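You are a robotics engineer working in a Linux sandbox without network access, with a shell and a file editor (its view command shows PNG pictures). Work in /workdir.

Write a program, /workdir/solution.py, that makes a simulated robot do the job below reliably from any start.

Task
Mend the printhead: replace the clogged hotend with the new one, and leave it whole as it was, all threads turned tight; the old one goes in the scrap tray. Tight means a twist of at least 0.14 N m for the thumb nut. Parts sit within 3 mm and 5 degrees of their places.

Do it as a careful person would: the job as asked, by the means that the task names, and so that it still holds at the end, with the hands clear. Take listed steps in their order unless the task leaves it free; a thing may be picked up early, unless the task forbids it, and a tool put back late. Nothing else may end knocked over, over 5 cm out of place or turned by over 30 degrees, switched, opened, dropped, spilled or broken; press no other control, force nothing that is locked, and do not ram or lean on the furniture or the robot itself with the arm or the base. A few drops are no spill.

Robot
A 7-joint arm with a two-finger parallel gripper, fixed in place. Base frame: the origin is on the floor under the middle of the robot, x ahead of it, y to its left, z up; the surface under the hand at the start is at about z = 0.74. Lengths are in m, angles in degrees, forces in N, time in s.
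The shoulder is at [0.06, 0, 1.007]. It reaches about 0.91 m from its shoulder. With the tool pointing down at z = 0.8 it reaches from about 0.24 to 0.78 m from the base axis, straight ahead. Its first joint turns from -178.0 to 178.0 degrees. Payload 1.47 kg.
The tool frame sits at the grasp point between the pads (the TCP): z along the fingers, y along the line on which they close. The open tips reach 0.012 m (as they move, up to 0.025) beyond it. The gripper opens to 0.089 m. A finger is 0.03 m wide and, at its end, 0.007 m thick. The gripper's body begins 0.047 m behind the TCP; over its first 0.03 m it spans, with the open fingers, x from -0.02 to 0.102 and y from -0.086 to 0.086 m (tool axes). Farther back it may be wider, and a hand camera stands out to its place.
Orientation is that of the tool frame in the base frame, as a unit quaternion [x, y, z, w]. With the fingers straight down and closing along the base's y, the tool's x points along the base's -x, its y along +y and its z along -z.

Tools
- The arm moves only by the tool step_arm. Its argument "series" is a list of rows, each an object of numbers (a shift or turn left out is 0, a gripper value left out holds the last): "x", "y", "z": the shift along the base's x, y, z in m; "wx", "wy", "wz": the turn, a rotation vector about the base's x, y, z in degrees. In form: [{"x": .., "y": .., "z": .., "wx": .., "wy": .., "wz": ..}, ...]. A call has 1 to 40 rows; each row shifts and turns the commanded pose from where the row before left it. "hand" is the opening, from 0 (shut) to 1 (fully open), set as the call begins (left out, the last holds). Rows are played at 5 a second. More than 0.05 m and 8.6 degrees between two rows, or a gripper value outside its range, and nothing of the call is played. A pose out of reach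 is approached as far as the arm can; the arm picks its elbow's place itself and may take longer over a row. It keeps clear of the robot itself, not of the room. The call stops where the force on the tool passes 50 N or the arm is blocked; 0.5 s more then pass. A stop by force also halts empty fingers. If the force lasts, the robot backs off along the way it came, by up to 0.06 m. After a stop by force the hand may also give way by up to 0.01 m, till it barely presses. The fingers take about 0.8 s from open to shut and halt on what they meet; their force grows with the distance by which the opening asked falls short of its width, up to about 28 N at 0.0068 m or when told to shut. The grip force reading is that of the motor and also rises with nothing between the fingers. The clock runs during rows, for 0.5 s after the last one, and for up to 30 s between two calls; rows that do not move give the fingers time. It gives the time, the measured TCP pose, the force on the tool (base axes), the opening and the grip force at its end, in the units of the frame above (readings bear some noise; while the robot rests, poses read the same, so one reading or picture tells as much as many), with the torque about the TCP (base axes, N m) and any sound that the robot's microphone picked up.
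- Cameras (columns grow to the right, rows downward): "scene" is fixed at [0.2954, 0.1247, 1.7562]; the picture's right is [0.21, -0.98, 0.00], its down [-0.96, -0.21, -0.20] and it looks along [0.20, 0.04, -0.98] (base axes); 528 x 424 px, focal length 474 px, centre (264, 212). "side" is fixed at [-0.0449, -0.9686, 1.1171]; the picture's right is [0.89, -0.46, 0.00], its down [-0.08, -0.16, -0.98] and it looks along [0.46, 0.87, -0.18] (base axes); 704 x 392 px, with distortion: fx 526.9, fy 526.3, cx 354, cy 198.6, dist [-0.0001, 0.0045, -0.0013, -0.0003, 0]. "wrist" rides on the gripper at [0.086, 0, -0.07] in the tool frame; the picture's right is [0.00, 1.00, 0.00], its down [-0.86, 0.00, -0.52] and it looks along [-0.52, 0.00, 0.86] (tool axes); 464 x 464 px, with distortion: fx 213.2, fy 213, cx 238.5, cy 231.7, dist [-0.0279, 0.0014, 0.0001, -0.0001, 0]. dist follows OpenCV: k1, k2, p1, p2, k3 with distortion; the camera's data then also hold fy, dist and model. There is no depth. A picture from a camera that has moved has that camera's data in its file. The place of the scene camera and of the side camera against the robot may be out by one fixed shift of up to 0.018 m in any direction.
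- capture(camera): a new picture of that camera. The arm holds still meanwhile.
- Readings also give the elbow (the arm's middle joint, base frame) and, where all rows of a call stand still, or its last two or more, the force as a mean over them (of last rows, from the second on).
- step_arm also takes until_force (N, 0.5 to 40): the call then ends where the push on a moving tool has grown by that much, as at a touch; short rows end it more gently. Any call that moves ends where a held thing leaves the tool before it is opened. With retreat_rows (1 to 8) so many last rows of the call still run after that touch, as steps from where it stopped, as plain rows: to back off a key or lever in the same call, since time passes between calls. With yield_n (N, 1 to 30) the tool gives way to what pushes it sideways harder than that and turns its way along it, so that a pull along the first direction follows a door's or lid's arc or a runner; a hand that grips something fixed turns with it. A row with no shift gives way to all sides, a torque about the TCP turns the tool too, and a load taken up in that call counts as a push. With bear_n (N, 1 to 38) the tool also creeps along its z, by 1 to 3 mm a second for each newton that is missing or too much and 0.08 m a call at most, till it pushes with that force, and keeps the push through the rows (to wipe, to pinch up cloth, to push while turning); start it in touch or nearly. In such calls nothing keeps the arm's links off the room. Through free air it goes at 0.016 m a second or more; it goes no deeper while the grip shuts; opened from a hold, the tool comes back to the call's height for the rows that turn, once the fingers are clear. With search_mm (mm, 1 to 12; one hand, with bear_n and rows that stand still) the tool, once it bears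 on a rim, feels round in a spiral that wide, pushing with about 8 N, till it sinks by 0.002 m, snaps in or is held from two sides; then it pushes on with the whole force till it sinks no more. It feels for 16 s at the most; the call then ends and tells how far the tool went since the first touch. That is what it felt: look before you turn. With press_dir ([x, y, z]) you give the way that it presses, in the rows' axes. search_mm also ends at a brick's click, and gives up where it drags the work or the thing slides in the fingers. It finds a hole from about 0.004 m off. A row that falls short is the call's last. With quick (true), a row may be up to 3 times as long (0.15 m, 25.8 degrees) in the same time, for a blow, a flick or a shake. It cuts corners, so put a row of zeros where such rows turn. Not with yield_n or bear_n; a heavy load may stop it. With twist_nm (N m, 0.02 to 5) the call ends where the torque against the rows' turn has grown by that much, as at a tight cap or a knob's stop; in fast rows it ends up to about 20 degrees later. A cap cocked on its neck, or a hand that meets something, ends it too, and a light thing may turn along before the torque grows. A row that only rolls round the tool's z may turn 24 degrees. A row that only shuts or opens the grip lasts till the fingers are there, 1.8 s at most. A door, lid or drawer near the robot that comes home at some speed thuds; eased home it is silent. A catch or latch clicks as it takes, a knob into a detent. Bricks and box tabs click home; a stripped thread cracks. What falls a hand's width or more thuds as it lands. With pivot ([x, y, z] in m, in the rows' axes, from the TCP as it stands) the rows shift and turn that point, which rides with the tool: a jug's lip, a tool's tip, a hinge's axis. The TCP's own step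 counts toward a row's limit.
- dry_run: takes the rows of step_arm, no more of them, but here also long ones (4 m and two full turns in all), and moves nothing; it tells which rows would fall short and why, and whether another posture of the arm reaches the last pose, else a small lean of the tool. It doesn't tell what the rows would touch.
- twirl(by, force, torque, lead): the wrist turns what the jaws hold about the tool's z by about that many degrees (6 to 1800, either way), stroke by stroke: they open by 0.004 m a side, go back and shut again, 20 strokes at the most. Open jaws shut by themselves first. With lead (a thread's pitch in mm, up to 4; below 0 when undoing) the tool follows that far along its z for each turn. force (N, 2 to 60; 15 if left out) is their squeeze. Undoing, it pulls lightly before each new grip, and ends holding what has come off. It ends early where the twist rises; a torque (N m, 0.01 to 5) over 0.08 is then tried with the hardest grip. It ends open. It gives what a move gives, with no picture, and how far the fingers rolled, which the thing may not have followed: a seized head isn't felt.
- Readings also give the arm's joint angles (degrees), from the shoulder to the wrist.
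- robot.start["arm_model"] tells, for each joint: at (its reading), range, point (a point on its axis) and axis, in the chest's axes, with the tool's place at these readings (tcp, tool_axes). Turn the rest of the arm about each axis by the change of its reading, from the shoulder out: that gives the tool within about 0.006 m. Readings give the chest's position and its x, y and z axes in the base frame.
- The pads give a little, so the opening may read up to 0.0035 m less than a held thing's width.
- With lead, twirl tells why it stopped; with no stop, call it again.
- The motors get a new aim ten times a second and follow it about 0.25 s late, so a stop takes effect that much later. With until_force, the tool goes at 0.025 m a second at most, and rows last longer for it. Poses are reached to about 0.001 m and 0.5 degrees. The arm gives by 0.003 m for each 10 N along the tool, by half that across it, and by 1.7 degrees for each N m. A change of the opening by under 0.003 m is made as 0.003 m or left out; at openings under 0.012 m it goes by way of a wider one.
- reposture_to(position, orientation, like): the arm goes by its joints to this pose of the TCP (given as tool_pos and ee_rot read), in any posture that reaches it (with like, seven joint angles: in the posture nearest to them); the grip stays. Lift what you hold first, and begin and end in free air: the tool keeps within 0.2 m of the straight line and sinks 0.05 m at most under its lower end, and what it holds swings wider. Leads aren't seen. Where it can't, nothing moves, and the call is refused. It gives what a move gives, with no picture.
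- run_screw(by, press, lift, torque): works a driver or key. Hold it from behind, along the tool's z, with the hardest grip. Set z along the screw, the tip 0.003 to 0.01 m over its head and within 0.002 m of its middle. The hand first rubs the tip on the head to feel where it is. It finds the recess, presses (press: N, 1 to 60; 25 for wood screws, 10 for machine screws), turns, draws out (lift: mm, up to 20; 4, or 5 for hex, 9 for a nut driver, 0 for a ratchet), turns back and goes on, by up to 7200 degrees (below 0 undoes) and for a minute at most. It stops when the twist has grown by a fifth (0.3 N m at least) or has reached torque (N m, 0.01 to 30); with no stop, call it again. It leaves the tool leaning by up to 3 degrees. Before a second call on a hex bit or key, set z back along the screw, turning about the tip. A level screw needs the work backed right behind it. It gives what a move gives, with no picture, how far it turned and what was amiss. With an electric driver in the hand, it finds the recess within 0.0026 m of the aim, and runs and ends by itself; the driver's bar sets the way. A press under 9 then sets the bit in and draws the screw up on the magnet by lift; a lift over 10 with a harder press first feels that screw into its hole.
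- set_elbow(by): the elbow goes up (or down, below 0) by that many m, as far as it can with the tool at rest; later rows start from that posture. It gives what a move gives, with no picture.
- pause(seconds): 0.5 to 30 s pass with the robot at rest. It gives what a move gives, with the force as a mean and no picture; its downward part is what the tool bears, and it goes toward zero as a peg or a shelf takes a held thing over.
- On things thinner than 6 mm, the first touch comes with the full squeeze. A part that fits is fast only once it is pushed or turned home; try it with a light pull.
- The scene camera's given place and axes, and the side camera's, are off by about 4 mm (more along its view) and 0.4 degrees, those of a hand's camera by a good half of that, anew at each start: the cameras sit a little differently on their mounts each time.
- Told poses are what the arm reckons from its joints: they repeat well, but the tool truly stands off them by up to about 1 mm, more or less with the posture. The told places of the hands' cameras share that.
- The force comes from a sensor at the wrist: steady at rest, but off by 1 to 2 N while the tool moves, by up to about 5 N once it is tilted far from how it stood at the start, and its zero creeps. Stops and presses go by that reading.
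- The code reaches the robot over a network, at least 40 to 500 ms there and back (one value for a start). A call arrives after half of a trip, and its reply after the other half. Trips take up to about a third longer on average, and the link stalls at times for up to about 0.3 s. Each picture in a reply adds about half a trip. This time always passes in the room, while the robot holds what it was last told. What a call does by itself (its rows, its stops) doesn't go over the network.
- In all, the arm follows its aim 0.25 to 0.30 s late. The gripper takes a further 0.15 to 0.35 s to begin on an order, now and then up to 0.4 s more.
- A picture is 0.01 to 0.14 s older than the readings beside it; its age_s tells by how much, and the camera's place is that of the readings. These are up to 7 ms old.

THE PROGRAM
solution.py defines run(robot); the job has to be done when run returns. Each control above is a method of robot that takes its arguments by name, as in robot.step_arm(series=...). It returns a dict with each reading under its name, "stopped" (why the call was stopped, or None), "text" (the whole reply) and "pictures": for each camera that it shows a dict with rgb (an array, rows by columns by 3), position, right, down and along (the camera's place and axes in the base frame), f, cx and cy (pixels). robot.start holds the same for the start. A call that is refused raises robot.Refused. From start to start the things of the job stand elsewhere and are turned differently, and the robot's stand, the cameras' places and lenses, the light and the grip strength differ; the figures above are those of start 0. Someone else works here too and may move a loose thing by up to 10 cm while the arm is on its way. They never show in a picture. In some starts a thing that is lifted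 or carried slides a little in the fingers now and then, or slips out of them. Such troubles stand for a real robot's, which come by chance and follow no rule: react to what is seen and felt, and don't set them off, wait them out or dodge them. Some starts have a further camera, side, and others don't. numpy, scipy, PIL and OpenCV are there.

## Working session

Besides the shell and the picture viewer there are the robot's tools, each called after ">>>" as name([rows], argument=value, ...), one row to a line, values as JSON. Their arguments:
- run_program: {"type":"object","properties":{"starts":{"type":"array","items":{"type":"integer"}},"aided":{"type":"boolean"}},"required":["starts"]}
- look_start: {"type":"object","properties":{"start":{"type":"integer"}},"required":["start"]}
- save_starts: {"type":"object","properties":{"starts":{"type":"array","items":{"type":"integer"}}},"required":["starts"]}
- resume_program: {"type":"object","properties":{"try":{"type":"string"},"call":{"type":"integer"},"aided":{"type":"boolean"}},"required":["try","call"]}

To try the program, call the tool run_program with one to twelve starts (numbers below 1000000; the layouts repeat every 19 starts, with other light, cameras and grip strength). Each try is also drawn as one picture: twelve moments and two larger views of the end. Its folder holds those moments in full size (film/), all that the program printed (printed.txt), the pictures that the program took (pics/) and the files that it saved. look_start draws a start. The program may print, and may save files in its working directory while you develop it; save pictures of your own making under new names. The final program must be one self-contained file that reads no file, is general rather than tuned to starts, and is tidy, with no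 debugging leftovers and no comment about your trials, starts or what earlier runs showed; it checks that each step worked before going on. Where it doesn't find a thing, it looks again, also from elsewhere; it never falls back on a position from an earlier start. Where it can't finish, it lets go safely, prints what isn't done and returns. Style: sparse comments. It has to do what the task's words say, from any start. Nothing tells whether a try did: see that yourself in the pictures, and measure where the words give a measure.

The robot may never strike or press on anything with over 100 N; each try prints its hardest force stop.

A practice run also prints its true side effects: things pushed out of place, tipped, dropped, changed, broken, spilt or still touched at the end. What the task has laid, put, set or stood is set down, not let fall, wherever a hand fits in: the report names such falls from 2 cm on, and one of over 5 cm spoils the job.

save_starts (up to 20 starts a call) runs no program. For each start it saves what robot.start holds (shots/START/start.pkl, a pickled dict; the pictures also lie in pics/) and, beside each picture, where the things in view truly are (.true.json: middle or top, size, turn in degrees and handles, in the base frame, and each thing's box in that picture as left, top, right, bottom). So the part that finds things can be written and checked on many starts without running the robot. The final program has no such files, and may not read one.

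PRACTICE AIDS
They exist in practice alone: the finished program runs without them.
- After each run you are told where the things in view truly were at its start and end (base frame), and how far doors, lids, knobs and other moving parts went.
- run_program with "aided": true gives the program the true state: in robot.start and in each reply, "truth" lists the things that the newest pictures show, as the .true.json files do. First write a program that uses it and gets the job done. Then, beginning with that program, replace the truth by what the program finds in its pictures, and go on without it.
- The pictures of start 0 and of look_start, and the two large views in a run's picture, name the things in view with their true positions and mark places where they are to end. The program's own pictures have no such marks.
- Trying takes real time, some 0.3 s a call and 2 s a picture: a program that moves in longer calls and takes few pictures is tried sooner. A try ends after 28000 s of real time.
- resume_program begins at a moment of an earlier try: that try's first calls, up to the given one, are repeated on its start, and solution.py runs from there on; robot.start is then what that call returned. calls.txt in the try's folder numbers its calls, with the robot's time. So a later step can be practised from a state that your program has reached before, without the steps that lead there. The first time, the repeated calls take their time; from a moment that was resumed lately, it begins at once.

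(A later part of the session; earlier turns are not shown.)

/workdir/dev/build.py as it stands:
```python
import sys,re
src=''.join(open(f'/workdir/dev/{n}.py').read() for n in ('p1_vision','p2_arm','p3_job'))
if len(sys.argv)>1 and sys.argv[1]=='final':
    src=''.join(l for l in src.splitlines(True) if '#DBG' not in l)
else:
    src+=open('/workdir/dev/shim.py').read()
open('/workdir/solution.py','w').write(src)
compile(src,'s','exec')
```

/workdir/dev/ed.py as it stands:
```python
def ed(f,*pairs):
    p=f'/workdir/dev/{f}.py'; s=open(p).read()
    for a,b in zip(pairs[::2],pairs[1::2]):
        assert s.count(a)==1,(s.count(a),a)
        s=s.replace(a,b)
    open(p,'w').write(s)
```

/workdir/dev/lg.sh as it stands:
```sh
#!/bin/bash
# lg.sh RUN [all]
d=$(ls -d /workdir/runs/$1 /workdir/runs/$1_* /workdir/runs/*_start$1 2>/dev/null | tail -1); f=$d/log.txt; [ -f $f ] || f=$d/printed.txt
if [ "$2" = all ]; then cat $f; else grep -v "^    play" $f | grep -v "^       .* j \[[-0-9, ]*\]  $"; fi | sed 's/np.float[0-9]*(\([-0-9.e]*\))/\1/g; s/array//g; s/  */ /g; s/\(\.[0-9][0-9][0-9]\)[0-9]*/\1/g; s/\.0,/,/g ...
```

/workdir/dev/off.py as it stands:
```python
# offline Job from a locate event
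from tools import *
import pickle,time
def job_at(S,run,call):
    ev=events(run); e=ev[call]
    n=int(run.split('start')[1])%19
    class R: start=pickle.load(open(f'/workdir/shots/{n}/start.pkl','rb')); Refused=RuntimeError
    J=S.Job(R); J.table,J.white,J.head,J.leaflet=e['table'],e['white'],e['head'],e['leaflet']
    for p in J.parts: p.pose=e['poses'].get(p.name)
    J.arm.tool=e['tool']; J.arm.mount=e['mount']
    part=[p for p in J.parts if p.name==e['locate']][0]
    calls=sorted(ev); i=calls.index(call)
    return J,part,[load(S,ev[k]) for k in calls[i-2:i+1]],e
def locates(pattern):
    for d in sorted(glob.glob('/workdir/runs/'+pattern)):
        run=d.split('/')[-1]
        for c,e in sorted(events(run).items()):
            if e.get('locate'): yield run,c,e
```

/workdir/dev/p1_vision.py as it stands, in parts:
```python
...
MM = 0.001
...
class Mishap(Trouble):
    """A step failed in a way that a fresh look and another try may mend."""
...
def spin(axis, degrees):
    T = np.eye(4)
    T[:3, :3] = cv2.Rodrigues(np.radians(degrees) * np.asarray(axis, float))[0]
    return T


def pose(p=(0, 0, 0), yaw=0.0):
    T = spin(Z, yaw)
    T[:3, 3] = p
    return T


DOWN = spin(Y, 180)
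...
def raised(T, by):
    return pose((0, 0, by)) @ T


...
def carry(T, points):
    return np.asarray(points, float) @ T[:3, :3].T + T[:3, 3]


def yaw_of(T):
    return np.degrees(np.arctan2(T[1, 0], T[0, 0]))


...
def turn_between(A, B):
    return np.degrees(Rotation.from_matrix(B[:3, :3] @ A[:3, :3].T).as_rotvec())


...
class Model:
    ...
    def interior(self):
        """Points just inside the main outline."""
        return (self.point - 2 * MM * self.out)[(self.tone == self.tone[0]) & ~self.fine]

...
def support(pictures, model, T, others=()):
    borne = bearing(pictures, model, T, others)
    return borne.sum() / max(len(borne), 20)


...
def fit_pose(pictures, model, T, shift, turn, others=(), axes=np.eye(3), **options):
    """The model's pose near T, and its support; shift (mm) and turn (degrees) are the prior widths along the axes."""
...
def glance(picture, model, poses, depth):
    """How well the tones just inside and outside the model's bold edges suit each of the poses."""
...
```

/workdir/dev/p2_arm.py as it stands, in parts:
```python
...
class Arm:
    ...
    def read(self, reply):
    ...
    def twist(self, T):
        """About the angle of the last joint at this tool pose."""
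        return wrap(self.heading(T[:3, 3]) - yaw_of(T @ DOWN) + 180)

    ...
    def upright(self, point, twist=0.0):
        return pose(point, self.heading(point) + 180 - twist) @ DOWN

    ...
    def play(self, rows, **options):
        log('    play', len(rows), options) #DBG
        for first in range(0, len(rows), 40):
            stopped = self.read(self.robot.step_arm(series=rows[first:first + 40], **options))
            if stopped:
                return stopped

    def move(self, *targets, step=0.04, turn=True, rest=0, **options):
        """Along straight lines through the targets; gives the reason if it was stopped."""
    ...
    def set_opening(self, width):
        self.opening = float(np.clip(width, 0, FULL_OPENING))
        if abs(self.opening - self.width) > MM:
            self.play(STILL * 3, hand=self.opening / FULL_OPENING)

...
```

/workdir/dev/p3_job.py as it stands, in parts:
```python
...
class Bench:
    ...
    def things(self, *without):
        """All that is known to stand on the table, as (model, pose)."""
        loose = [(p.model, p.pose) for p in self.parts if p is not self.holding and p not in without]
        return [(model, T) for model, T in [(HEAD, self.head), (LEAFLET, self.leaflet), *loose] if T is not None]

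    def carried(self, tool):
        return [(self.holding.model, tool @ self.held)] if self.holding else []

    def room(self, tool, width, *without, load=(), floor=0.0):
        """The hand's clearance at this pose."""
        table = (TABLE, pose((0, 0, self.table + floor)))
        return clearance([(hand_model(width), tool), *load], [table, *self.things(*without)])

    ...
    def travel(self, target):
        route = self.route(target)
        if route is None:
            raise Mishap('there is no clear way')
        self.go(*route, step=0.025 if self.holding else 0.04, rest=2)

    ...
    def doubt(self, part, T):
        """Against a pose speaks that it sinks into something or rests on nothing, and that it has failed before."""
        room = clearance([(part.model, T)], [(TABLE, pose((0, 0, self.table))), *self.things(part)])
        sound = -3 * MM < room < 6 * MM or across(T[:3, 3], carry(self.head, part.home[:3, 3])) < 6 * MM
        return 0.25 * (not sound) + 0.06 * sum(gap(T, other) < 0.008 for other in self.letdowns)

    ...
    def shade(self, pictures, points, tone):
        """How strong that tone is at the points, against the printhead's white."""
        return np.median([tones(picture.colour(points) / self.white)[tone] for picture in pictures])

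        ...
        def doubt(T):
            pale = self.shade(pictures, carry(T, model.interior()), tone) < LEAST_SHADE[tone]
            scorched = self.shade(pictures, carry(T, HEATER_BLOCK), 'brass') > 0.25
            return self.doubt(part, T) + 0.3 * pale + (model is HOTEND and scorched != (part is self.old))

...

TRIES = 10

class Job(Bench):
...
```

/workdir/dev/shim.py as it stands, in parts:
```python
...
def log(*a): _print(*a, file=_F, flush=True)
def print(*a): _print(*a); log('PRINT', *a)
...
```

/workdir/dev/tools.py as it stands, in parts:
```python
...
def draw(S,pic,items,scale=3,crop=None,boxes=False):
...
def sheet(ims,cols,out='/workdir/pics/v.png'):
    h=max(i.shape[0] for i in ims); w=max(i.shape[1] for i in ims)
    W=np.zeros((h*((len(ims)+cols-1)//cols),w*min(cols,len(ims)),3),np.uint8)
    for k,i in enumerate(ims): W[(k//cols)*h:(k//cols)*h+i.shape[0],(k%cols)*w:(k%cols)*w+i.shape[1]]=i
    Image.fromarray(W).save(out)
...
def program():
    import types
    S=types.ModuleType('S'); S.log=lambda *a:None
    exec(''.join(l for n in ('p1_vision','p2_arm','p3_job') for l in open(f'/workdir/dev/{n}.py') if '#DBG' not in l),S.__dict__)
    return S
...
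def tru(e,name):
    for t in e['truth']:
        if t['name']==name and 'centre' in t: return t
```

```bash
cd /workdir/dev; ./lg.sh 024_start953 | awk '/wrist372/{f=1} /STEP put_on \[.cover/{f=0} f' | grep -vE "^ hue| way|seen" | cut -c1-170 | head -50; for r in 951 952 953 954 955 956 957 958 959 960 961 962; do ./lg.sh 024_start$r | grep -E "notch|leaflet" | tr '\n' ' '; echo; done
```

```text
 LOC thumb nut [665.1 176.7 800.6] -93 180 TRUE (([0.9, 0.3, 0.4]), 127, 180)
 LOC thumb nut [665.3 176.2 801.1] 130 180 TRUE (([ 0.7, 0.8, -0.1]), 127, 180)
 plan thumb nut 0.73 w 0.019 [ 0. -0. 20.8] twist -29 lean [ 0. -0.] (0.033, 0.0)
@wrist380 hover [ 1.52 2. -0. ] 0.05 0.69
 1763.0 [664.3 176.5 828.1] yaw 15.1 lean 0.3 F [0.7, 0.1, -0.9] w 0.019 j [10, 40, 8, 84, -6, 57, -175] it has come off its thread and is still held 
@wrist389 hold thumb nut [-0.27 -0.33 3.13] 0.64
 TRUE hold [-1.2 -0.9 0.1] tilt 180 dyaw -143
@wrist391 release 7.9 [564.2 41.3 770.8] twist 0 lean 0 tilt 0
 1782.2 [565.2 40.7 768.6] yaw -175.5 lean 0.3 F [0.8, -0.2, 0.0] w 0.019 j [11, 25, -7, 120, 5, 35, -4] stopped in row 12 TOUCH
@wrist394 hold thumb nut [0.26 0.16 1.91] 0.37
 TRUE hold [-2.2 0.6 -2.9] tilt 180 dyaw -143
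STEP put_on ['thumb nut']
 locate thumb nut
 LOC thumb nut [563. 39.7 746.6] 35 180 TRUE (([-0. , 0.3, 0.4]), 86, 180)
 plan thumb nut 43.38 w 0.019 [-9. -0. 19.3] twist -1 lean [0. 0.] (0.033, 0.0)
@wrist405 hover [-0.23 0.03 0. ] 0.11 0.77
@wrist412 hold thumb nut [-0.4 0.12 1.23] 0.57
 TRUE hold [ 0.6 0.6 -0.3] tilt 180 dyaw 50
 1830.6 [496.5 143.9 959.4] yaw -161.1 lean 0.3 F [0.6, 0, -0.3] w 0.0 j [23, -2, -4, 120, 0, 61, 0] stopped in row 13: the held thing left the tool
PRINT Trying again: the thumb nut slipped out of the fingers.
STEP put_on ['thumb nut']
 locate thumb nut
 LOC thumb nut [503.3 103.8 746.4] -46 0 TRUE (([0.7, 0.2, 0.6]), -170, 0)
 LOC thumb nut [503.5 104.1 746.6] 70 0 TRUE (([ 0.5, -0.1, 0.4]), -170, 0)
 plan thumb nut 1.15 w 0.019 [ 0. 0. 20.8] twist 63 lean [-0. 0.] (0.033, 0.0)
@wrist431 hover [-0.13 -0.03 0. ] 0.12 0.92
@wrist438 hold thumb nut [-0.12 0.53 0.15] 0.86
 TRUE hold [ 0. 0.1 -0.3] tilt 1 dyaw 120
@wrist440 hold thumb nut [-0.29 0.29 -1.03] 0.85
 TRUE hold [ 0.1 0.2 -0.5] tilt 1 dyaw 120
 head [-0.22 -0.11 -0. ] 0.04 0.95
 1896.8 [665.5 176.7 827.5] yaw -165.4 lean 0.1 F [0.6, 0.2, 0.1] w 0.020 j [14, 40, 3, 84, -2, 56, 3] stopped in row 8 TOUCH
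 height 5.97 [0.51 0.68]
 height 5.97 [0.51 0.68]
 height 5.97 [0.51 0.68]
 height 5.97 [0.51 0.68]
 height 5.97 [0.51 0.68]
 2053.9 [666.2 176.1 820.5] yaw 142.1 lean 0.3 F [0.75, -0.14, 0.47] w 0.030 j [20, 40, -4, 85, 4, 55, 52] the twist at the wrist rose to the torque asked for 
 2067.8 [666. 176.3 822.3] yaw 138.7 lean 0.2 F [0.69, -0.24, 0.24] w 0.029 j [20, 40, -5, 85, 4, 56, 55] the twist at the wrist rose to the torque asked for 
@wrist453 check nut True 0.87
 sits (0, [-0.2, 0.3, -0.3])
leaflet (([-113., 103., 0.]), 3.731) @wrist401 notch [(53, 0.89), (53, 0.02)] 
leaflet (([-49., 189., -0.]), -3.503) @wrist214 notch [(53, 0.65), (53, 0.0)] 
leaflet (([-205., 123., 0.]), 6.458) @wrist464 notch [(53, 0.04), (53, 0.78)] 
leaflet (([ 44., 201., 0.]), 2.544) @wrist246 notch [(53, 0.0), (53, 0.87)] 
leaflet (([ 65., 168., -0.]), 12.339) @wrist231 notch [(53, 0.78), (53, 0.03)] 
leaflet (([ 13., 194., 0.]), 7.052) @wrist217 notch [(53, 0.01), (53, 0.66)] 
leaflet (([ 94., 141., 0.]), -6.241) @wrist211 notch [(53, 0.84), (53, 0.01)] 
leaflet (([-109., 134., 0.]), 1.753) @wrist224 notch [(53, 0.03), (53, 0.8)] 
leaflet (([-70., 169., 0.]), -8.530) @wrist263 notch [(53, 0.01), (53, 0.88)] 
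leaflet (([ 18., 206., 0.]), 6.095) @wrist217 notch [(53, 0.01), (53, 0.89)] 
leaflet (([-169., 145., -0.]), -7.199) @wrist219 notch [(53, 0.01), (53, 0.55)] 
leaflet (([-171., 141., 0.]), 0.567) @wrist217 notch [(53, 0.73), (53, 0.01)] 
```

```bash
cd /workdir/dev; cat > inject.py <<'E'

# ---- fault injection (dev only)
_pick_up = Job.pick_up
def _inject(self, part, fitting=False):
    grip = _pick_up(self, part, fitting)
    if not hasattr(self, '_rng'):
        self._rng = np.random.default_rng(int(self.robot.start['pictures']['scene']['rgb'][::7, ::7].sum()))
        self._count = {}
    rng, arm = self._rng, self.arm
    n = self._count[part.name] = self._count.get(part.name, 0) + 1
    done = self._count.get('done' + part.name)
    back = self.new.seated or part is self.new or part is self.old
    if done or not back or rng.uniform() > INJECT.get(part.name, 0):
        if back: self._count['done' + part.name] = 1
        return grip
    self._count['done' + part.name] = 1
    mode = rng.choice(['drop', 'plate'], p=[1 - PLATE, PLATE]) if part is not self.cover else 'drop'
    if mode == 'plate':
        u, v = rng.uniform(-110, 60), rng.choice([-1, 1]) * rng.uniform(54, 60)
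        point = carry(self.head, (u * MM, v * MM, 0.05))
        tool = pose(point, yaw_of(self.head) + rng.choice([0, 180])) @ DOWN
        tool = min((pose(point, yaw_of(self.head) + y) @ DOWN for y in (90, 270)), key=lambda T: abs(arm.twist(T)))
        tool = raised(tool, 0.018)
        self.travel(tool)
    else:
        u, v = rng.uniform(-130, 130), rng.uniform(-170, 60)
        point = carry(self.head, (u * MM, v * MM, 0.16))
        self.travel(arm.upright(point, 0))
        lean, roll = rng.uniform(40, 95), rng.uniform(-1, 1) * (90 if part is self.cover else 40)
        tool = arm.upright(point, 0) @ spin(Y, lean) @ spin(Z, roll)
        while self.room(raised(tool, -0.01), 0.089, load=self.carried(raised(tool, -0.01))) > 0.015 and tool[2, 3] > self.table + 0.07:
            tool = raised(tool, -0.01)
        a = arm.upright(point, 0); b = a @ spin(Y, lean)
        rows = lambda A, B: [dict(zip(('wx', 'wy', 'wz'), map(float, turn_between(A, B) / 14)))] * 14
        arm.play(rows(a, b) + rows(b, b @ spin(Z, roll)))
        arm.move(raised(arm.tool, tool[2, 3] - arm.tool[2, 3]), turn=False)
    log('INJECT', part.name, mode, round(u), round(v))
    self.holding, part.pose = None, arm.tool @ self.held
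    arm.set_opening(min(arm.width + 0.03, 0.089) if mode == 'drop' else arm.width + 0.012)
    arm.move(raised(arm.tool, self.table + 0.2 - arm.tool[2, 3]), turn=False)
    if mode == 'drop':
        t = arm.tool.copy(); arm.play(rows(t, arm.upright(t[:3, 3], 0)))
    raise Mishap(f'INJECTED {part.name}')
Job.pick_up = _inject
E
python3 - <<'E'
from ed import ed
ed('p3_job','TRIES = 10','TRIES = 16')
ed('build',"""    src+=open('/workdir/dev/shim.py').read()
""","""    src+=open('/workdir/dev/shim.py').read()
    if len(sys.argv)>1: src+='\\n'+sys.argv[1]+'\\n'+open('/workdir/dev/inject.py').read()
""")
E
python3 build.py "INJECT={'cover':0.7,'thumb nut':0.8,'clamp bar':0.6,'new hotend':0.6,'clogged hotend':0.3}; PLATE=0.25"
```

```text
(no output)
```

>>> run_program(starts=[0,1,2,3,5,7,8,10], aided=true)

```text
start 0: the program ran to its end; ended at 1073 s after 324 calls; force stops 0; side effects: none; picture: runs/025_start0/film.png
truly, at the start (base frame, m): new hotend middle [0.481, 0.26, 0.748], turned 40.0 degrees; head cover middle [0.59, 0.126, 0.792], turned -90.0 degrees; clogged hotend middle [0.59, 0.115, 0.778], turned -90.0 degrees; scrap tray top [0.62, -0.15, 0.744], turned 90.0 degrees; scrap tray middle [0.62, -0.15, 0.751], turned -90.0 degrees; leaflet middle [0.789, 0.255, 0.873], turned -87.0 degrees; small pad middle [0.58, 0.39, 0.742], turned -90.0 degrees
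truly, at the end (base frame, m): new hotend middle [0.59, 0.115, 0.778], turned -90.0 degrees; head cover middle [0.59, 0.126, 0.792], turned -90.0 degrees; clogged hotend middle [0.617, -0.138, 0.752], turned 105.0 degrees; scrap tray top [0.62, -0.15, 0.744], turned 90.0 degrees; leaflet middle [0.789, 0.255, 0.873], turned -87.0 degrees; small pad middle [0.58, 0.39, 0.742], turned -90.0 degrees; scrap tray middle [0.62, -0.15, 0.751], turned -90.0 degrees
Trying again: INJECTED new hotend.
Trying again: INJECTED thumb nut.
The printhead is mended.

start 1: the program ran to its end; ended at 4437 s after 1100 calls; force stops 0; side effects: ph nut on the floor; picture: runs/025_start1/film.png
truly, at the start (base frame, m): new hotend middle [0.631, 0.273, 0.748], turned 84.0 degrees; head cover middle [0.59, 0.026, 0.792], turned -90.0 degrees; clogged hotend middle [0.59, 0.015, 0.778], turned -90.0 degrees; scrap tray top [0.62, -0.25, 0.744], turned 90.0 degrees; small pad middle [0.58, 0.29, 0.742], turned -90.0 degrees
truly, at the end (base frame, m): new hotend middle [0.59, 0.015, 0.778], turned -90.0 degrees; clamp bar middle [0.59, 0.026, 0.79], turned -90.0 degrees; head cover middle [0.395, 0.025, 0.761], turned -86.0 degrees; clogged hotend middle [0.623, -0.26, 0.752], turned -70.0 degrees; scrap tray top [0.62, -0.25, 0.744], turned 90.0 degrees; scrap tray middle [0.62, -0.25, 0.751], turned -90.0 degrees
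Trying again: INJECTED new hotend.
Trying again: INJECTED thumb nut.
Trying again: there is no room to grip the thumb nut.
Trying again: there is no room to look from.
Trying again: there is no room to look from.
Trying again: there is no room to grip the thumb nut.
Trying again: there is no room to look from.
Trying again: there is no room to look from.
Trying again: there is no room to look from.
Trying again: there is no room to look from.
Trying again: there is no room to look from.
Trying again: there is no room to look from.
Trying again: there is no room to grip the thumb nut.
Trying again: there is no room to grip the thumb nut.
Trying again: there is no room to look from.
Trying again: there is no room to look from.
Trying again: there is no room to look from.
Stopped, as too many tries failed. Not done: tighten the thumb nut; press on the cover.

start 2: the program ran to its end; ended at 4671 s after 1174 calls; force stops 0; side effects: none; picture: runs/025_start2/film.png
truly, at the start (base frame, m): new hotend middle [0.762, 0.105, 0.748], turned 133.0 degrees; head cover middle [0.64, -0.024, 0.792], turned -90.0 degrees; clogged hotend middle [0.64, -0.035, 0.778], turned -90.0 degrees; scrap tray top [0.67, -0.3, 0.744], turned 90.0 degrees; small pad middle [0.63, 0.24, 0.742], turned -90.0 degrees
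truly, at the end (base frame, m): new hotend middle [0.64, -0.036, 0.778], turned -90.0 degrees; clamp bar middle [0.641, -0.024, 0.79], turned -90.0 degrees; thumb nut middle [0.614, 0.179, 0.747], turned -177.0 degrees; head cover middle [0.431, -0.071, 0.761], turned -101.0 degrees; clogged hotend middle [0.673, -0.31, 0.752], turned -72.0 degrees; scrap tray top [0.67, -0.3, 0.744], turned 90.0 degrees
Trying again: INJECTED new hotend.
Trying again: INJECTED clamp bar.
Trying again: INJECTED thumb nut.
Trying again: there is no room to look from.
Trying again: there is no room to look from.
Trying again: a finger met something at the thumb nut.
Trying again: a finger met something at the thumb nut.
Trying again: there is no room to look from.
Trying again: there is no room to look from.
Trying again: there is no room to look from.
Trying again: there is no room to look from.
Trying again: there is no room to look from.
Trying again: there is no room to look from.
Trying again: there is no room to look from.
Trying again: there is no room to look from.
Trying again: there is no room to look from.
Trying again: there is no room to look from.
Trying again: there is no room to look from.
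Stopped, as too many tries failed. Not done: tighten the thumb nut; press on the cover.

start 3: the program ran to its end; ended at 1145 s after 398 calls; force stops 0; side effects: none; picture: runs/025_start3/film.png
truly, at the start (base frame, m): new hotend middle [0.641, 0.361, 0.748], turned 176.0 degrees; head cover middle [0.64, 0.176, 0.792], turned -90.0 degrees; clogged hotend middle [0.64, 0.165, 0.778], turned -90.0 degrees; scrap tray top [0.67, -0.1, 0.744], turned 90.0 degrees
truly, at the end (base frame, m): new hotend middle [0.64, 0.165, 0.778], turned -89.0 degrees; head cover middle [0.64, 0.176, 0.792], turned -90.0 degrees; clogged hotend middle [0.68, -0.104, 0.755], turned -24.0 degrees; scrap tray top [0.67, -0.1, 0.744], turned 90.0 degrees; leaflet middle [0.872, 0.238, 0.873], turned -83.0 degrees; small pad middle [0.63, 0.44, 0.742], turned -90.0 degrees; scrap tray middle [0.67, -0.1, 0.751], turned -90.0 degrees
Trying again: INJECTED clogged hotend.
Trying again: INJECTED new hotend.
Trying again: there is no level ground for the new hotend.
The printhead is mended.

start 5: the program ran to its end; ended at 1099 s after 383 calls; force stops 0; side effects: none; picture: runs/025_start5/film.png
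truly, at the start (base frame, m): new hotend middle [0.714, 0.245, 0.748], turned 35.0 degrees; head cover middle [0.64, 0.076, 0.792], turned -90.0 degrees; clogged hotend middle [0.64, 0.065, 0.778], turned -90.0 degrees; scrap tray top [0.67, -0.2, 0.744], turned 90.0 degrees
truly, at the end (base frame, m): new hotend middle [0.64, 0.065, 0.778], turned -90.0 degrees; head cover middle [0.64, 0.076, 0.792], turned -90.0 degrees; clogged hotend middle [0.669, -0.191, 0.752], turned 103.0 degrees; scrap tray top [0.67, -0.2, 0.744], turned 90.0 degrees; leaflet middle [0.899, 0.023, 0.873], turned -77.0 degrees; small pad middle [0.63, 0.34, 0.742], turned -90.0 degrees; scrap tray middle [0.67, -0.2, 0.751], turned -90.0 degrees
Trying again: INJECTED clamp bar.
Trying again: INJECTED thumb nut.
Trying again: INJECTED cover.
The printhead is mended.

start 7: the program ran to its end; ended at 2415 s after 994 calls; force stops 0; side effects: none; picture: runs/025_start7/film.png
truly, at the start (base frame, m): new hotend middle [0.495, 0.355, 0.748], turned -161.0 degrees; head cover middle [0.59, 0.226, 0.792], turned -90.0 degrees; clogged hotend middle [0.59, 0.215, 0.778], turned -90.0 degrees; scrap tray top [0.62, -0.05, 0.744], turned 90.0 degrees; scrap tray middle [0.62, -0.05, 0.751], turned -90.0 degrees; leaflet middle [0.824, 0.123, 0.873], turned -96.0 degrees
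truly, at the end (base frame, m): new hotend middle [0.495, 0.355, 0.748], turned -161.0 degrees; clamp bar middle [0.395, 0.332, 0.744], turned -45.0 degrees; thumb nut middle [0.53, 0.093, 0.747], turned 86.0 degrees; head cover middle [0.395, 0.227, 0.761], turned -56.0 degrees; clogged hotend middle [0.395, 0.422, 0.764], turned -129.0 degrees; scrap tray top [0.62, -0.05, 0.744], turned 90.0 degrees; scrap tray middle [0.62, -0.05, 0.751], turned -90.0 degrees; leaflet middle [0.824, 0.123, 0.873], turned -96.0 degrees
Trying again: INJECTED clogged hotend.
Trying again: the grip on the clogged hotend failed.
Trying again: the grip on the clogged hotend failed.
Trying again: there is no level ground for the clogged hotend.
Trying again: there is no level ground for the clogged hotend.
Trying again: there is no free spot on the table.
Trying again: there is no free spot on the table.
Trying again: there is no free spot on the table.
Trying again: there is no free spot on the table.
Trying again: there is no free spot on the table.
Trying again: there is no free spot on the table.
Trying again: there is no level ground for the clogged hotend.
Trying again: there is no level ground for the clogged hotend.
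Trying again: the clogged hotend was not found.
Trying again: the clogged hotend was not found.
Stopped, as too many tries failed. Not done: put the clogged hotend in the tray; seat the new hotend; put on the clamp bar; tighten the thumb nut; press on the cover.

start 8: the program ran to its end; ended at 3201 s after 1088 calls; force stops 0; side effects: ph nut on the floor; ph bar is still touched; picture: runs/025_start8/film.png
truly, at the start (base frame, m): new hotend middle [0.572, 0.467, 0.748], turned 31.0 degrees; head cover middle [0.64, 0.126, 0.792], turned -90.0 degrees; clogged hotend middle [0.64, 0.115, 0.778], turned -90.0 degrees; scrap tray top [0.67, -0.15, 0.744], turned 90.0 degrees
truly, at the end (base frame, m): new hotend middle [0.64, 0.115, 0.778], turned -90.0 degrees; clamp bar middle [0.64, 0.124, 0.92], turned -91.0 degrees; head cover middle [0.446, 0.125, 0.761], turned -72.0 degrees; clogged hotend middle [0.68, -0.147, 0.752], turned 16.0 degrees; scrap tray top [0.67, -0.15, 0.744], turned 90.0 degrees; leaflet middle [0.866, 0.248, 0.873], turned -88.0 degrees; small pad middle [0.63, 0.39, 0.742], turned -90.0 degrees; scrap tray middle [0.67, -0.15, 0.751], turned -90.0 degrees
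Trying again: INJECTED clogged hotend.
Trying again: INJECTED thumb nut.
Trying again: the thumb nut is no longer where it was.
Trying again: the grip on the thumb nut failed.
Trying again: the thumb nut is no longer where it was.
Trying again: the grip on the thumb nut failed.
Trying again: the thumb nut is no longer where it was.
Trying again: the grip on the thumb nut failed.
Trying again: the grip on the thumb nut failed.
Trying again: the grip on the thumb nut failed.
Trying again: the grip on the thumb nut failed.
Trying again: the grip on the thumb nut failed.
Trying again: the grip on the thumb nut failed.
Trying again: the grip on the thumb nut failed.
Trying again: a finger met something at the thumb nut.
Trying again: the grip on the thumb nut failed.
Trying again: the grip on the thumb nut failed.
Stopped, as too many tries failed. Not done: tighten the thumb nut; press on the cover.

start 10: the program ran to its end; ended at 1229 s after 414 calls; force stops 0; side effects: none; picture: runs/025_start10/film.png
truly, at the start (base frame, m): new hotend middle [0.702, 0.027, 0.748], turned 66.0 degrees; head cover middle [0.59, 0.126, 0.792], turned -90.0 degrees; clogged hotend middle [0.59, 0.115, 0.778], turned -90.0 degrees; scrap tray top [0.62, -0.15, 0.744], turned 90.0 degrees; scrap tray middle [0.62, -0.15, 0.751], turned -90.0 degrees
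truly, at the end (base frame, m): new hotend middle [0.59, 0.115, 0.778], turned -90.0 degrees; head cover middle [0.59, 0.126, 0.792], turned -90.0 degrees; clogged hotend middle [0.618, -0.141, 0.752], turned 105.0 degrees; scrap tray top [0.62, -0.15, 0.744], turned 90.0 degrees; leaflet middle [0.887, 0.111, 0.873], turned -84.0 degrees; small pad middle [0.58, 0.39, 0.742], turned -90.0 degrees; scrap tray middle [0.62, -0.15, 0.751], turned -90.0 degrees
Trying again: INJECTED new hotend.
Trying again: the new hotend is no longer where it was.
Trying again: there is no level ground for the new hotend.
Trying again: INJECTED clamp bar.
Trying again: INJECTED cover.
The printhead is mended.
```

```bash
cd /workdir/dev; cat > lq.sh <<'E'
#!/bin/bash
# lq.sh RUN FROM_REGEX N
./lg.sh $1 | awk -v r="$2" '$0~r{f=1} f' | grep -vE "^(@[a-z0-9]*)? (way|seen|head|hold|locate)|TRUE hold" | sed -E 's/ yaw [-0-9.]* lean ([0-9.]*) F \[[^]]*\]/ lean \1/; s/ j \[[^]]*\]//; s/\(\(//; s/\)\)/)/' | cut -c1-150 | head -${3:-50}
E
chmod +x lq.sh; ./lq.sh 025_start2 "INJECT thumb" 42; echo; ./lq.sh 025_start7 "INJECT" 60
```

```text
INJECT thumb nut drop -118 -127
PRINT Trying again: INJECTED thumb nut.
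STEP put_on ['thumb nut']
 LOC thumb nut 0.47 [611.6 76. 766.9] 87 90 TRUE None
 LOC thumb nut 0.49 [639.8 52.6 789. ] 55 108 TRUE None
 LOC thumb nut 0.53 [655.6 44.3 788.3] -149 67 TRUE [-41.6, 134.7, -41.3]), -177, 180)
 LOC thumb nut 0.68 [612.7 177.9 743.9] 142 0 TRUE [1.3, 1.1, 3.1]), -177, 180)
 LOC thumb nut 0.63 [613.4 177.4 747.2] -61 180 TRUE [ 0.6, 1.6, -0.2]), -177, 180)
 LOC thumb nut 0.68 [612.9 177.7 746.6] -35 180 TRUE [1.1, 1.3, 0.4]), -177, 180)
 LOC thumb nut 0.34 [177.8 -71.4 749.3] -6 90 TRUE [436.2, 250.4, -2.3]), -177, 180)
 LOC none ([0.614, 0.179, 0.747], -177, 180)
 LOC thumb nut 0.34 [ 205.2 -336.3 753.8] 32 47 TRUE [408.8, 515.3, -6.8]), -177, 180)
 LOC none ([0.614, 0.179, 0.747], -177, 180)
 LOC thumb nut 0.35 [181.2 -87.6 752.7] 56 90 TRUE [432.8, 266.6, -5.7]), -177, 180)
 LOC thumb nut 0.45 [694.1 54.4 756.9] 34 0 TRUE [-80.1, 124.6, -9.9]), -177, 180)
 LOC thumb nut 0.51 [688.2 24.8 770.6] 120 81 TRUE [-74.2, 154.2, -23.6]), -177, 180)
 LOC thumb nut 0.51 [656.7 40.1 787. ] -127 90 TRUE [-42.7, 138.9, -40. ]), -177, 180)
 LOC thumb nut 0.59 [687.2 60.1 762.9] 90 69 TRUE [-73.2, 118.9, -15.9]), -177, 180)
 LOC thumb nut 0.84 [ 584.2 -702.8 751.1] 164 49 TRUE [ 29.8, 881.8, -4.1]), -177, 180)
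PRINT Trying again: there is no room to look from.
STEP put_on ['thumb nut']
 LOC thumb nut 0.71 [612.9 177.7 747. ] 163 180 TRUE [ 1.1, 1.3, -0. ]), -177, 180)
 LOC thumb nut 0.67 [613.4 177.3 747. ] 113 180 TRUE [0.6, 1.7, 0. ]), -177, 180)
 LOC thumb nut 0.53 [616.6 173.6 747.1] 43 180 TRUE [-2.6, 5.4, -0.1]), -177, 180)
 LOC thumb nut 0.73 [613.4 177.9 746.9] 2 180 TRUE [0.6, 1.1, 0.1]), -177, 180)
 LOC thumb nut 0.32 [ 631.7 -354.1 762.3] -51 64 TRUE None
 LOC none None
 LOC none ([0.614, 0.179, 0.747], -177, 180)
 LOC none ([0.614, 0.179, 0.747], -177, 180)
 LOC none ([0.614, 0.179, 0.747], -177, 180)
 LOC thumb nut 0.81 [ 585.4 -705.3 748.6] -21 49 TRUE [ 28.6, 884.3, -1.6]), -177, 180)
PRINT Trying again: there is no room to look from.
STEP put_on ['thumb nut']
 LOC thumb nut 0.72 [613.1 177.7 746.9] 114 180 TRUE [0.9, 1.3, 0.1]), -177, 180)
 LOC thumb nut 0.73 [613.3 177.4 746.9] 142 180 TRUE [0.7, 1.6, 0.1]), -177, 180)
 plan thumb nut 42.86 w 0.019 [-5. 0. 19.3] twist 11 lean [0. 0.] (0.033, 0.0)
@wrist502 hover [-0.09 -0.37 -0. ] 0.04 0.86
 1757.0 [618.5 177.3 769.3] lean 0.1 w 0.033 stopped in row 6 TOUCH
PRINT Trying again: a finger met something at the thumb nut.
STEP put_on ['thumb nut']
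 LOC thumb nut 0.7 [613.1 177.5 746.8] 1 180 TRUE [0.9, 1.5, 0.2]), -177, 180)
 plan thumb nut 43.45 w 0.019 [-5. 0. 19.3] twist 17 lean [0. 0.] (0.033, 0.0)

INJECT clogged hotend drop 36 -112
 415.2 [478. 190.2 870. ] lean 88.6 w 0.047 ['heard: thud']
PRINT Trying again: INJECTED clogged hotend.
STEP scrap ['clogged hotend']
 LOC scrap tray 0.69 [618.8 -49.5 750.4] 90 0 TRUE [ 1.2, -0.5, 0.6]), -90, 0)
 LOC clogged hotend 0.88 [500.6 271.9 764.1] 154 90 TRUE [ 0.4, -1.9, -0.1]), -59, 90)
 LOC clogged hotend 0.86 [500.6 271.7 764. ] 151 90 TRUE [ 0.4, -1.7, -0. ]), -59, 90)
 plan clogged hotend 1.55 w 0.022 [-0. 0. 20.2] twist 60 lean [0. 0.] (0.036, 0.0)
@wrist136 hover [ 0.18 -0.34 -0. ] 0.17 0.82
PRINT Trying again: the grip on the clogged hotend failed.
STEP scrap ['clogged hotend']
 LOC none ([0.62, -0.05, 0.751], -90, 0)
 LOC none ([0.62, -0.05, 0.751], -90, 0)
 LOC none ([0.62, -0.05, 0.751], -90, 0)
 LOC scrap tray 0.68 [626.4 -35.5 750.8] 0 0 TRUE [ -6.4, -14.5, 0.2]), -90, 0)
 LOC clogged hotend 0.87 [501. 271.1 764.1] -149 90 TRUE [ 0. , -1.1, -0.1]), -59, 90)
 plan clogged hotend 1.05 w 0.022 [ 0. 0. 20.2] twist 60 lean [-0. -0.] (0.036, 0.0)
@wrist185 hover [-0.01 -0. 0. ] 0.32 0.86
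PRINT Trying again: the grip on the clogged hotend failed.
STEP scrap ['clogged hotend']
 LOC none ([0.62, -0.05, 0.751], -90, 0)
 LOC none ([0.62, -0.05, 0.751], -90, 0)
 LOC none ([0.62, -0.05, 0.751], -90, 0)
 LOC scrap tray 0.37 [409.6 680.5 750.8] -90 0 TRUE [ 2.104e+02, -7.305e+02, 2.000e-01]), -90, 0)
 LOC scrap tray 0.41 [409.8 552.9 750.8] -90 0 TRUE [ 2.102e+02, -6.029e+02, 2.000e-01]), -90, 0)
 LOC none ([0.62, -0.05, 0.751], -90, 0)
 LOC none ([0.62, -0.05, 0.751], -90, 0)
 LOC none ([0.62, -0.05, 0.751], -90, 0)
 LOC none ([0.62, -0.05, 0.751], -90, 0)
 LOC none ([0.62, -0.05, 0.751], -90, 0)
 LOC none ([0.62, -0.05, 0.751], -90, 0)
 LOC none ([0.62, -0.05, 0.751], -90, 0)
 LOC none ([0.62, -0.05, 0.751], -90, 0)
 LOC none ([0.62, -0.05, 0.751], -90, 0)
 LOC none ([0.62, -0.05, 0.751], -90, 0)
 LOC none ([0.62, -0.05, 0.751], -90, 0)
 LOC none ([0.62, -0.05, 0.751], -90, 0)
 LOC clogged hotend 0.64 [501.1 271.3 764.2] 104 90 TRUE [-0.1, -1.3, -0.2]), -59, 90)
 LOC clogged hotend 0.66 [500.8 271.4 764.1] 78 90 TRUE [ 0.2, -1.4, -0.1]), -59, 90)
 LOC clogged hotend 0.62 [500.8 271.6 764. ] 175 90 TRUE [ 0.2, -1.6, 0. ]), -59, 90)
 LOC clogged hotend 0.78 [500.9 271.6 764. ] -173 90 TRUE [ 0.1, -1.6, -0. ]), -59, 90)
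 LOC none ([0.501, 0.27, 0.764], -59, 90)
 LOC clogged hotend 0.71 [500.9 271.7 764. ] 178 90 TRUE [ 0.1, -1.7, -0. ]), -59, 90)
 LOC none ([0.501, 0.27, 0.764], -59, 90)
 LOC clogged hotend 0.75 [500.9 271.4 764. ] 178 90 TRUE [ 0.1, -1.4, -0. ]), -59, 90)
 LOC none ([0.501, 0.27, 0.764], -59, 90)
 LOC none ([0.501, 0.27, 0.764], -59, 90)
 LOC none ([0.501, 0.27, 0.764], -59, 90)
 plan clogged hotend 2.02 w 0.022 [ 0. 0. 20.2] twist -120 lean [-0. -0.] (0.036, 0.0)
@wrist439 hover [ 0.98 -0.33 0. ] 0.75 0.74
 release 0.7 [409.7 552.7 777.3] twist 0 lean 0 tilt 90
@wrist448 tray [-3.1 -0. -0. ] 0.314
 LOC none None
 LOC scrap tray 0.69 [622.1 -50.4 750.9] 90 0 TRUE [-2.1, 0.4, 0.1]), -90, 0)
 release 0.2 [621.9 -50.4 777.3] twist 0 lean 0 tilt 90
PRINT Trying again: there is no level ground for the clogged hotend.
@wrist469 release 17.5 [349.6 391.4 773.2] twist -15 lean 0 tilt 90
 1236.5 [349.9 391.5 775.8] lean 0.1 w 0.022 stopped in row 10 TOUCH
STEP scrap ['clogged hotend']
 LOC none ([0.62, -0.05, 0.751], -90, 0)
```

```bash
cd /workdir/dev; cat > t.py <<'E'
from off import *
S=program(); MM=1e-3
ims=[]
L=list(locates('025_start7'))
tr=[(r,c) for r,c,e in L if e['locate']=='scrap tray'][1:3]; ho=[(r,c) for r,c,e in L if e['locate']=='clogged hotend'][1:2]
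for run,c in tr+ho:
    J,part,pics,e=job_at(S,run,c); t=tru(e,part.name)
    T=e['found'] if part is not J.tray else S.fit_pose(pics,S.TRAY,S.pose((0.62,-0.05,J.table),90),(3,3,0),(0,0,3))[0]
    print(c,np.round(e['guess']*1e3),np.round(T[:3,3]*1e3),S.support(pics,part.model,T),[S.glance(p,part.model,T[None],0.0058) for p in pics],J.doubt(part,T),J.shade(pics,S.carry(T,part.model.interior()),part.model.blob[0]))
    for p in pics: ims.append(draw(S,p,[(part.model,T,J.things(part))],scale=1.3 if part is J.tray else 4,crop='auto'))
sheet(ims,3)
E
OPENBLAS_NUM_THREADS=1 python3 t.py;  ./lg.sh 025_start7 all | grep -B3 "grip on the clogged" | cut -c1-150
```

```text
122 [620. -49. 740.] [621. -49. 740.] 0.49853624148179 [array([0.82386364]), array([0.81779053]), array([0.8356546])] 0.0 0.91767436
154 [619. -50. 739.] [620. -50. 740.] 0.6353502870589451 [array([0.]), array([0.12269939]), array([0.12269939])] 0.0 1.1446198
134 [501. 272. 753.] [501. 272. 753.] 0.8133348941644231 [array([0.83162039]), array([0.77375562]), array([0.79021748])] 0.0 1.0464617
 482.1 [498.7 213.7 864.1] yaw 160.0 lean 3.4 F [-0.6, 0.2, 0.5] w 0.035 j [68, 81, -97, 92, -97, -95, 175] 
 play 3 {'hand': 0.0}
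 483.9 [498.7 213.7 864.1] yaw 160.0 lean 3.4 F [-0.66, 0.3, 0.42] w 0.0 j [68, 81, -97, 92, -97, -95, 175] 
PRINT Trying again: the grip on the clogged hotend failed.
--
 547.0 [516.2 225.6 841. ] yaw 161.9 lean 5.3 F [-0.1, 0.2, 0.6] w 0.035 j [66, 84, -97, 88, -91, -94, 175] 
 play 3 {'hand': 0.0}
 549.0 [516.2 225.5 841.1] yaw 161.9 lean 5.3 F [-0.3, 0.24, 0.53] w 0.0 j [66, 84, -97, 88, -91, -94, 175] 
PRINT Trying again: the grip on the clogged hotend failed.
```

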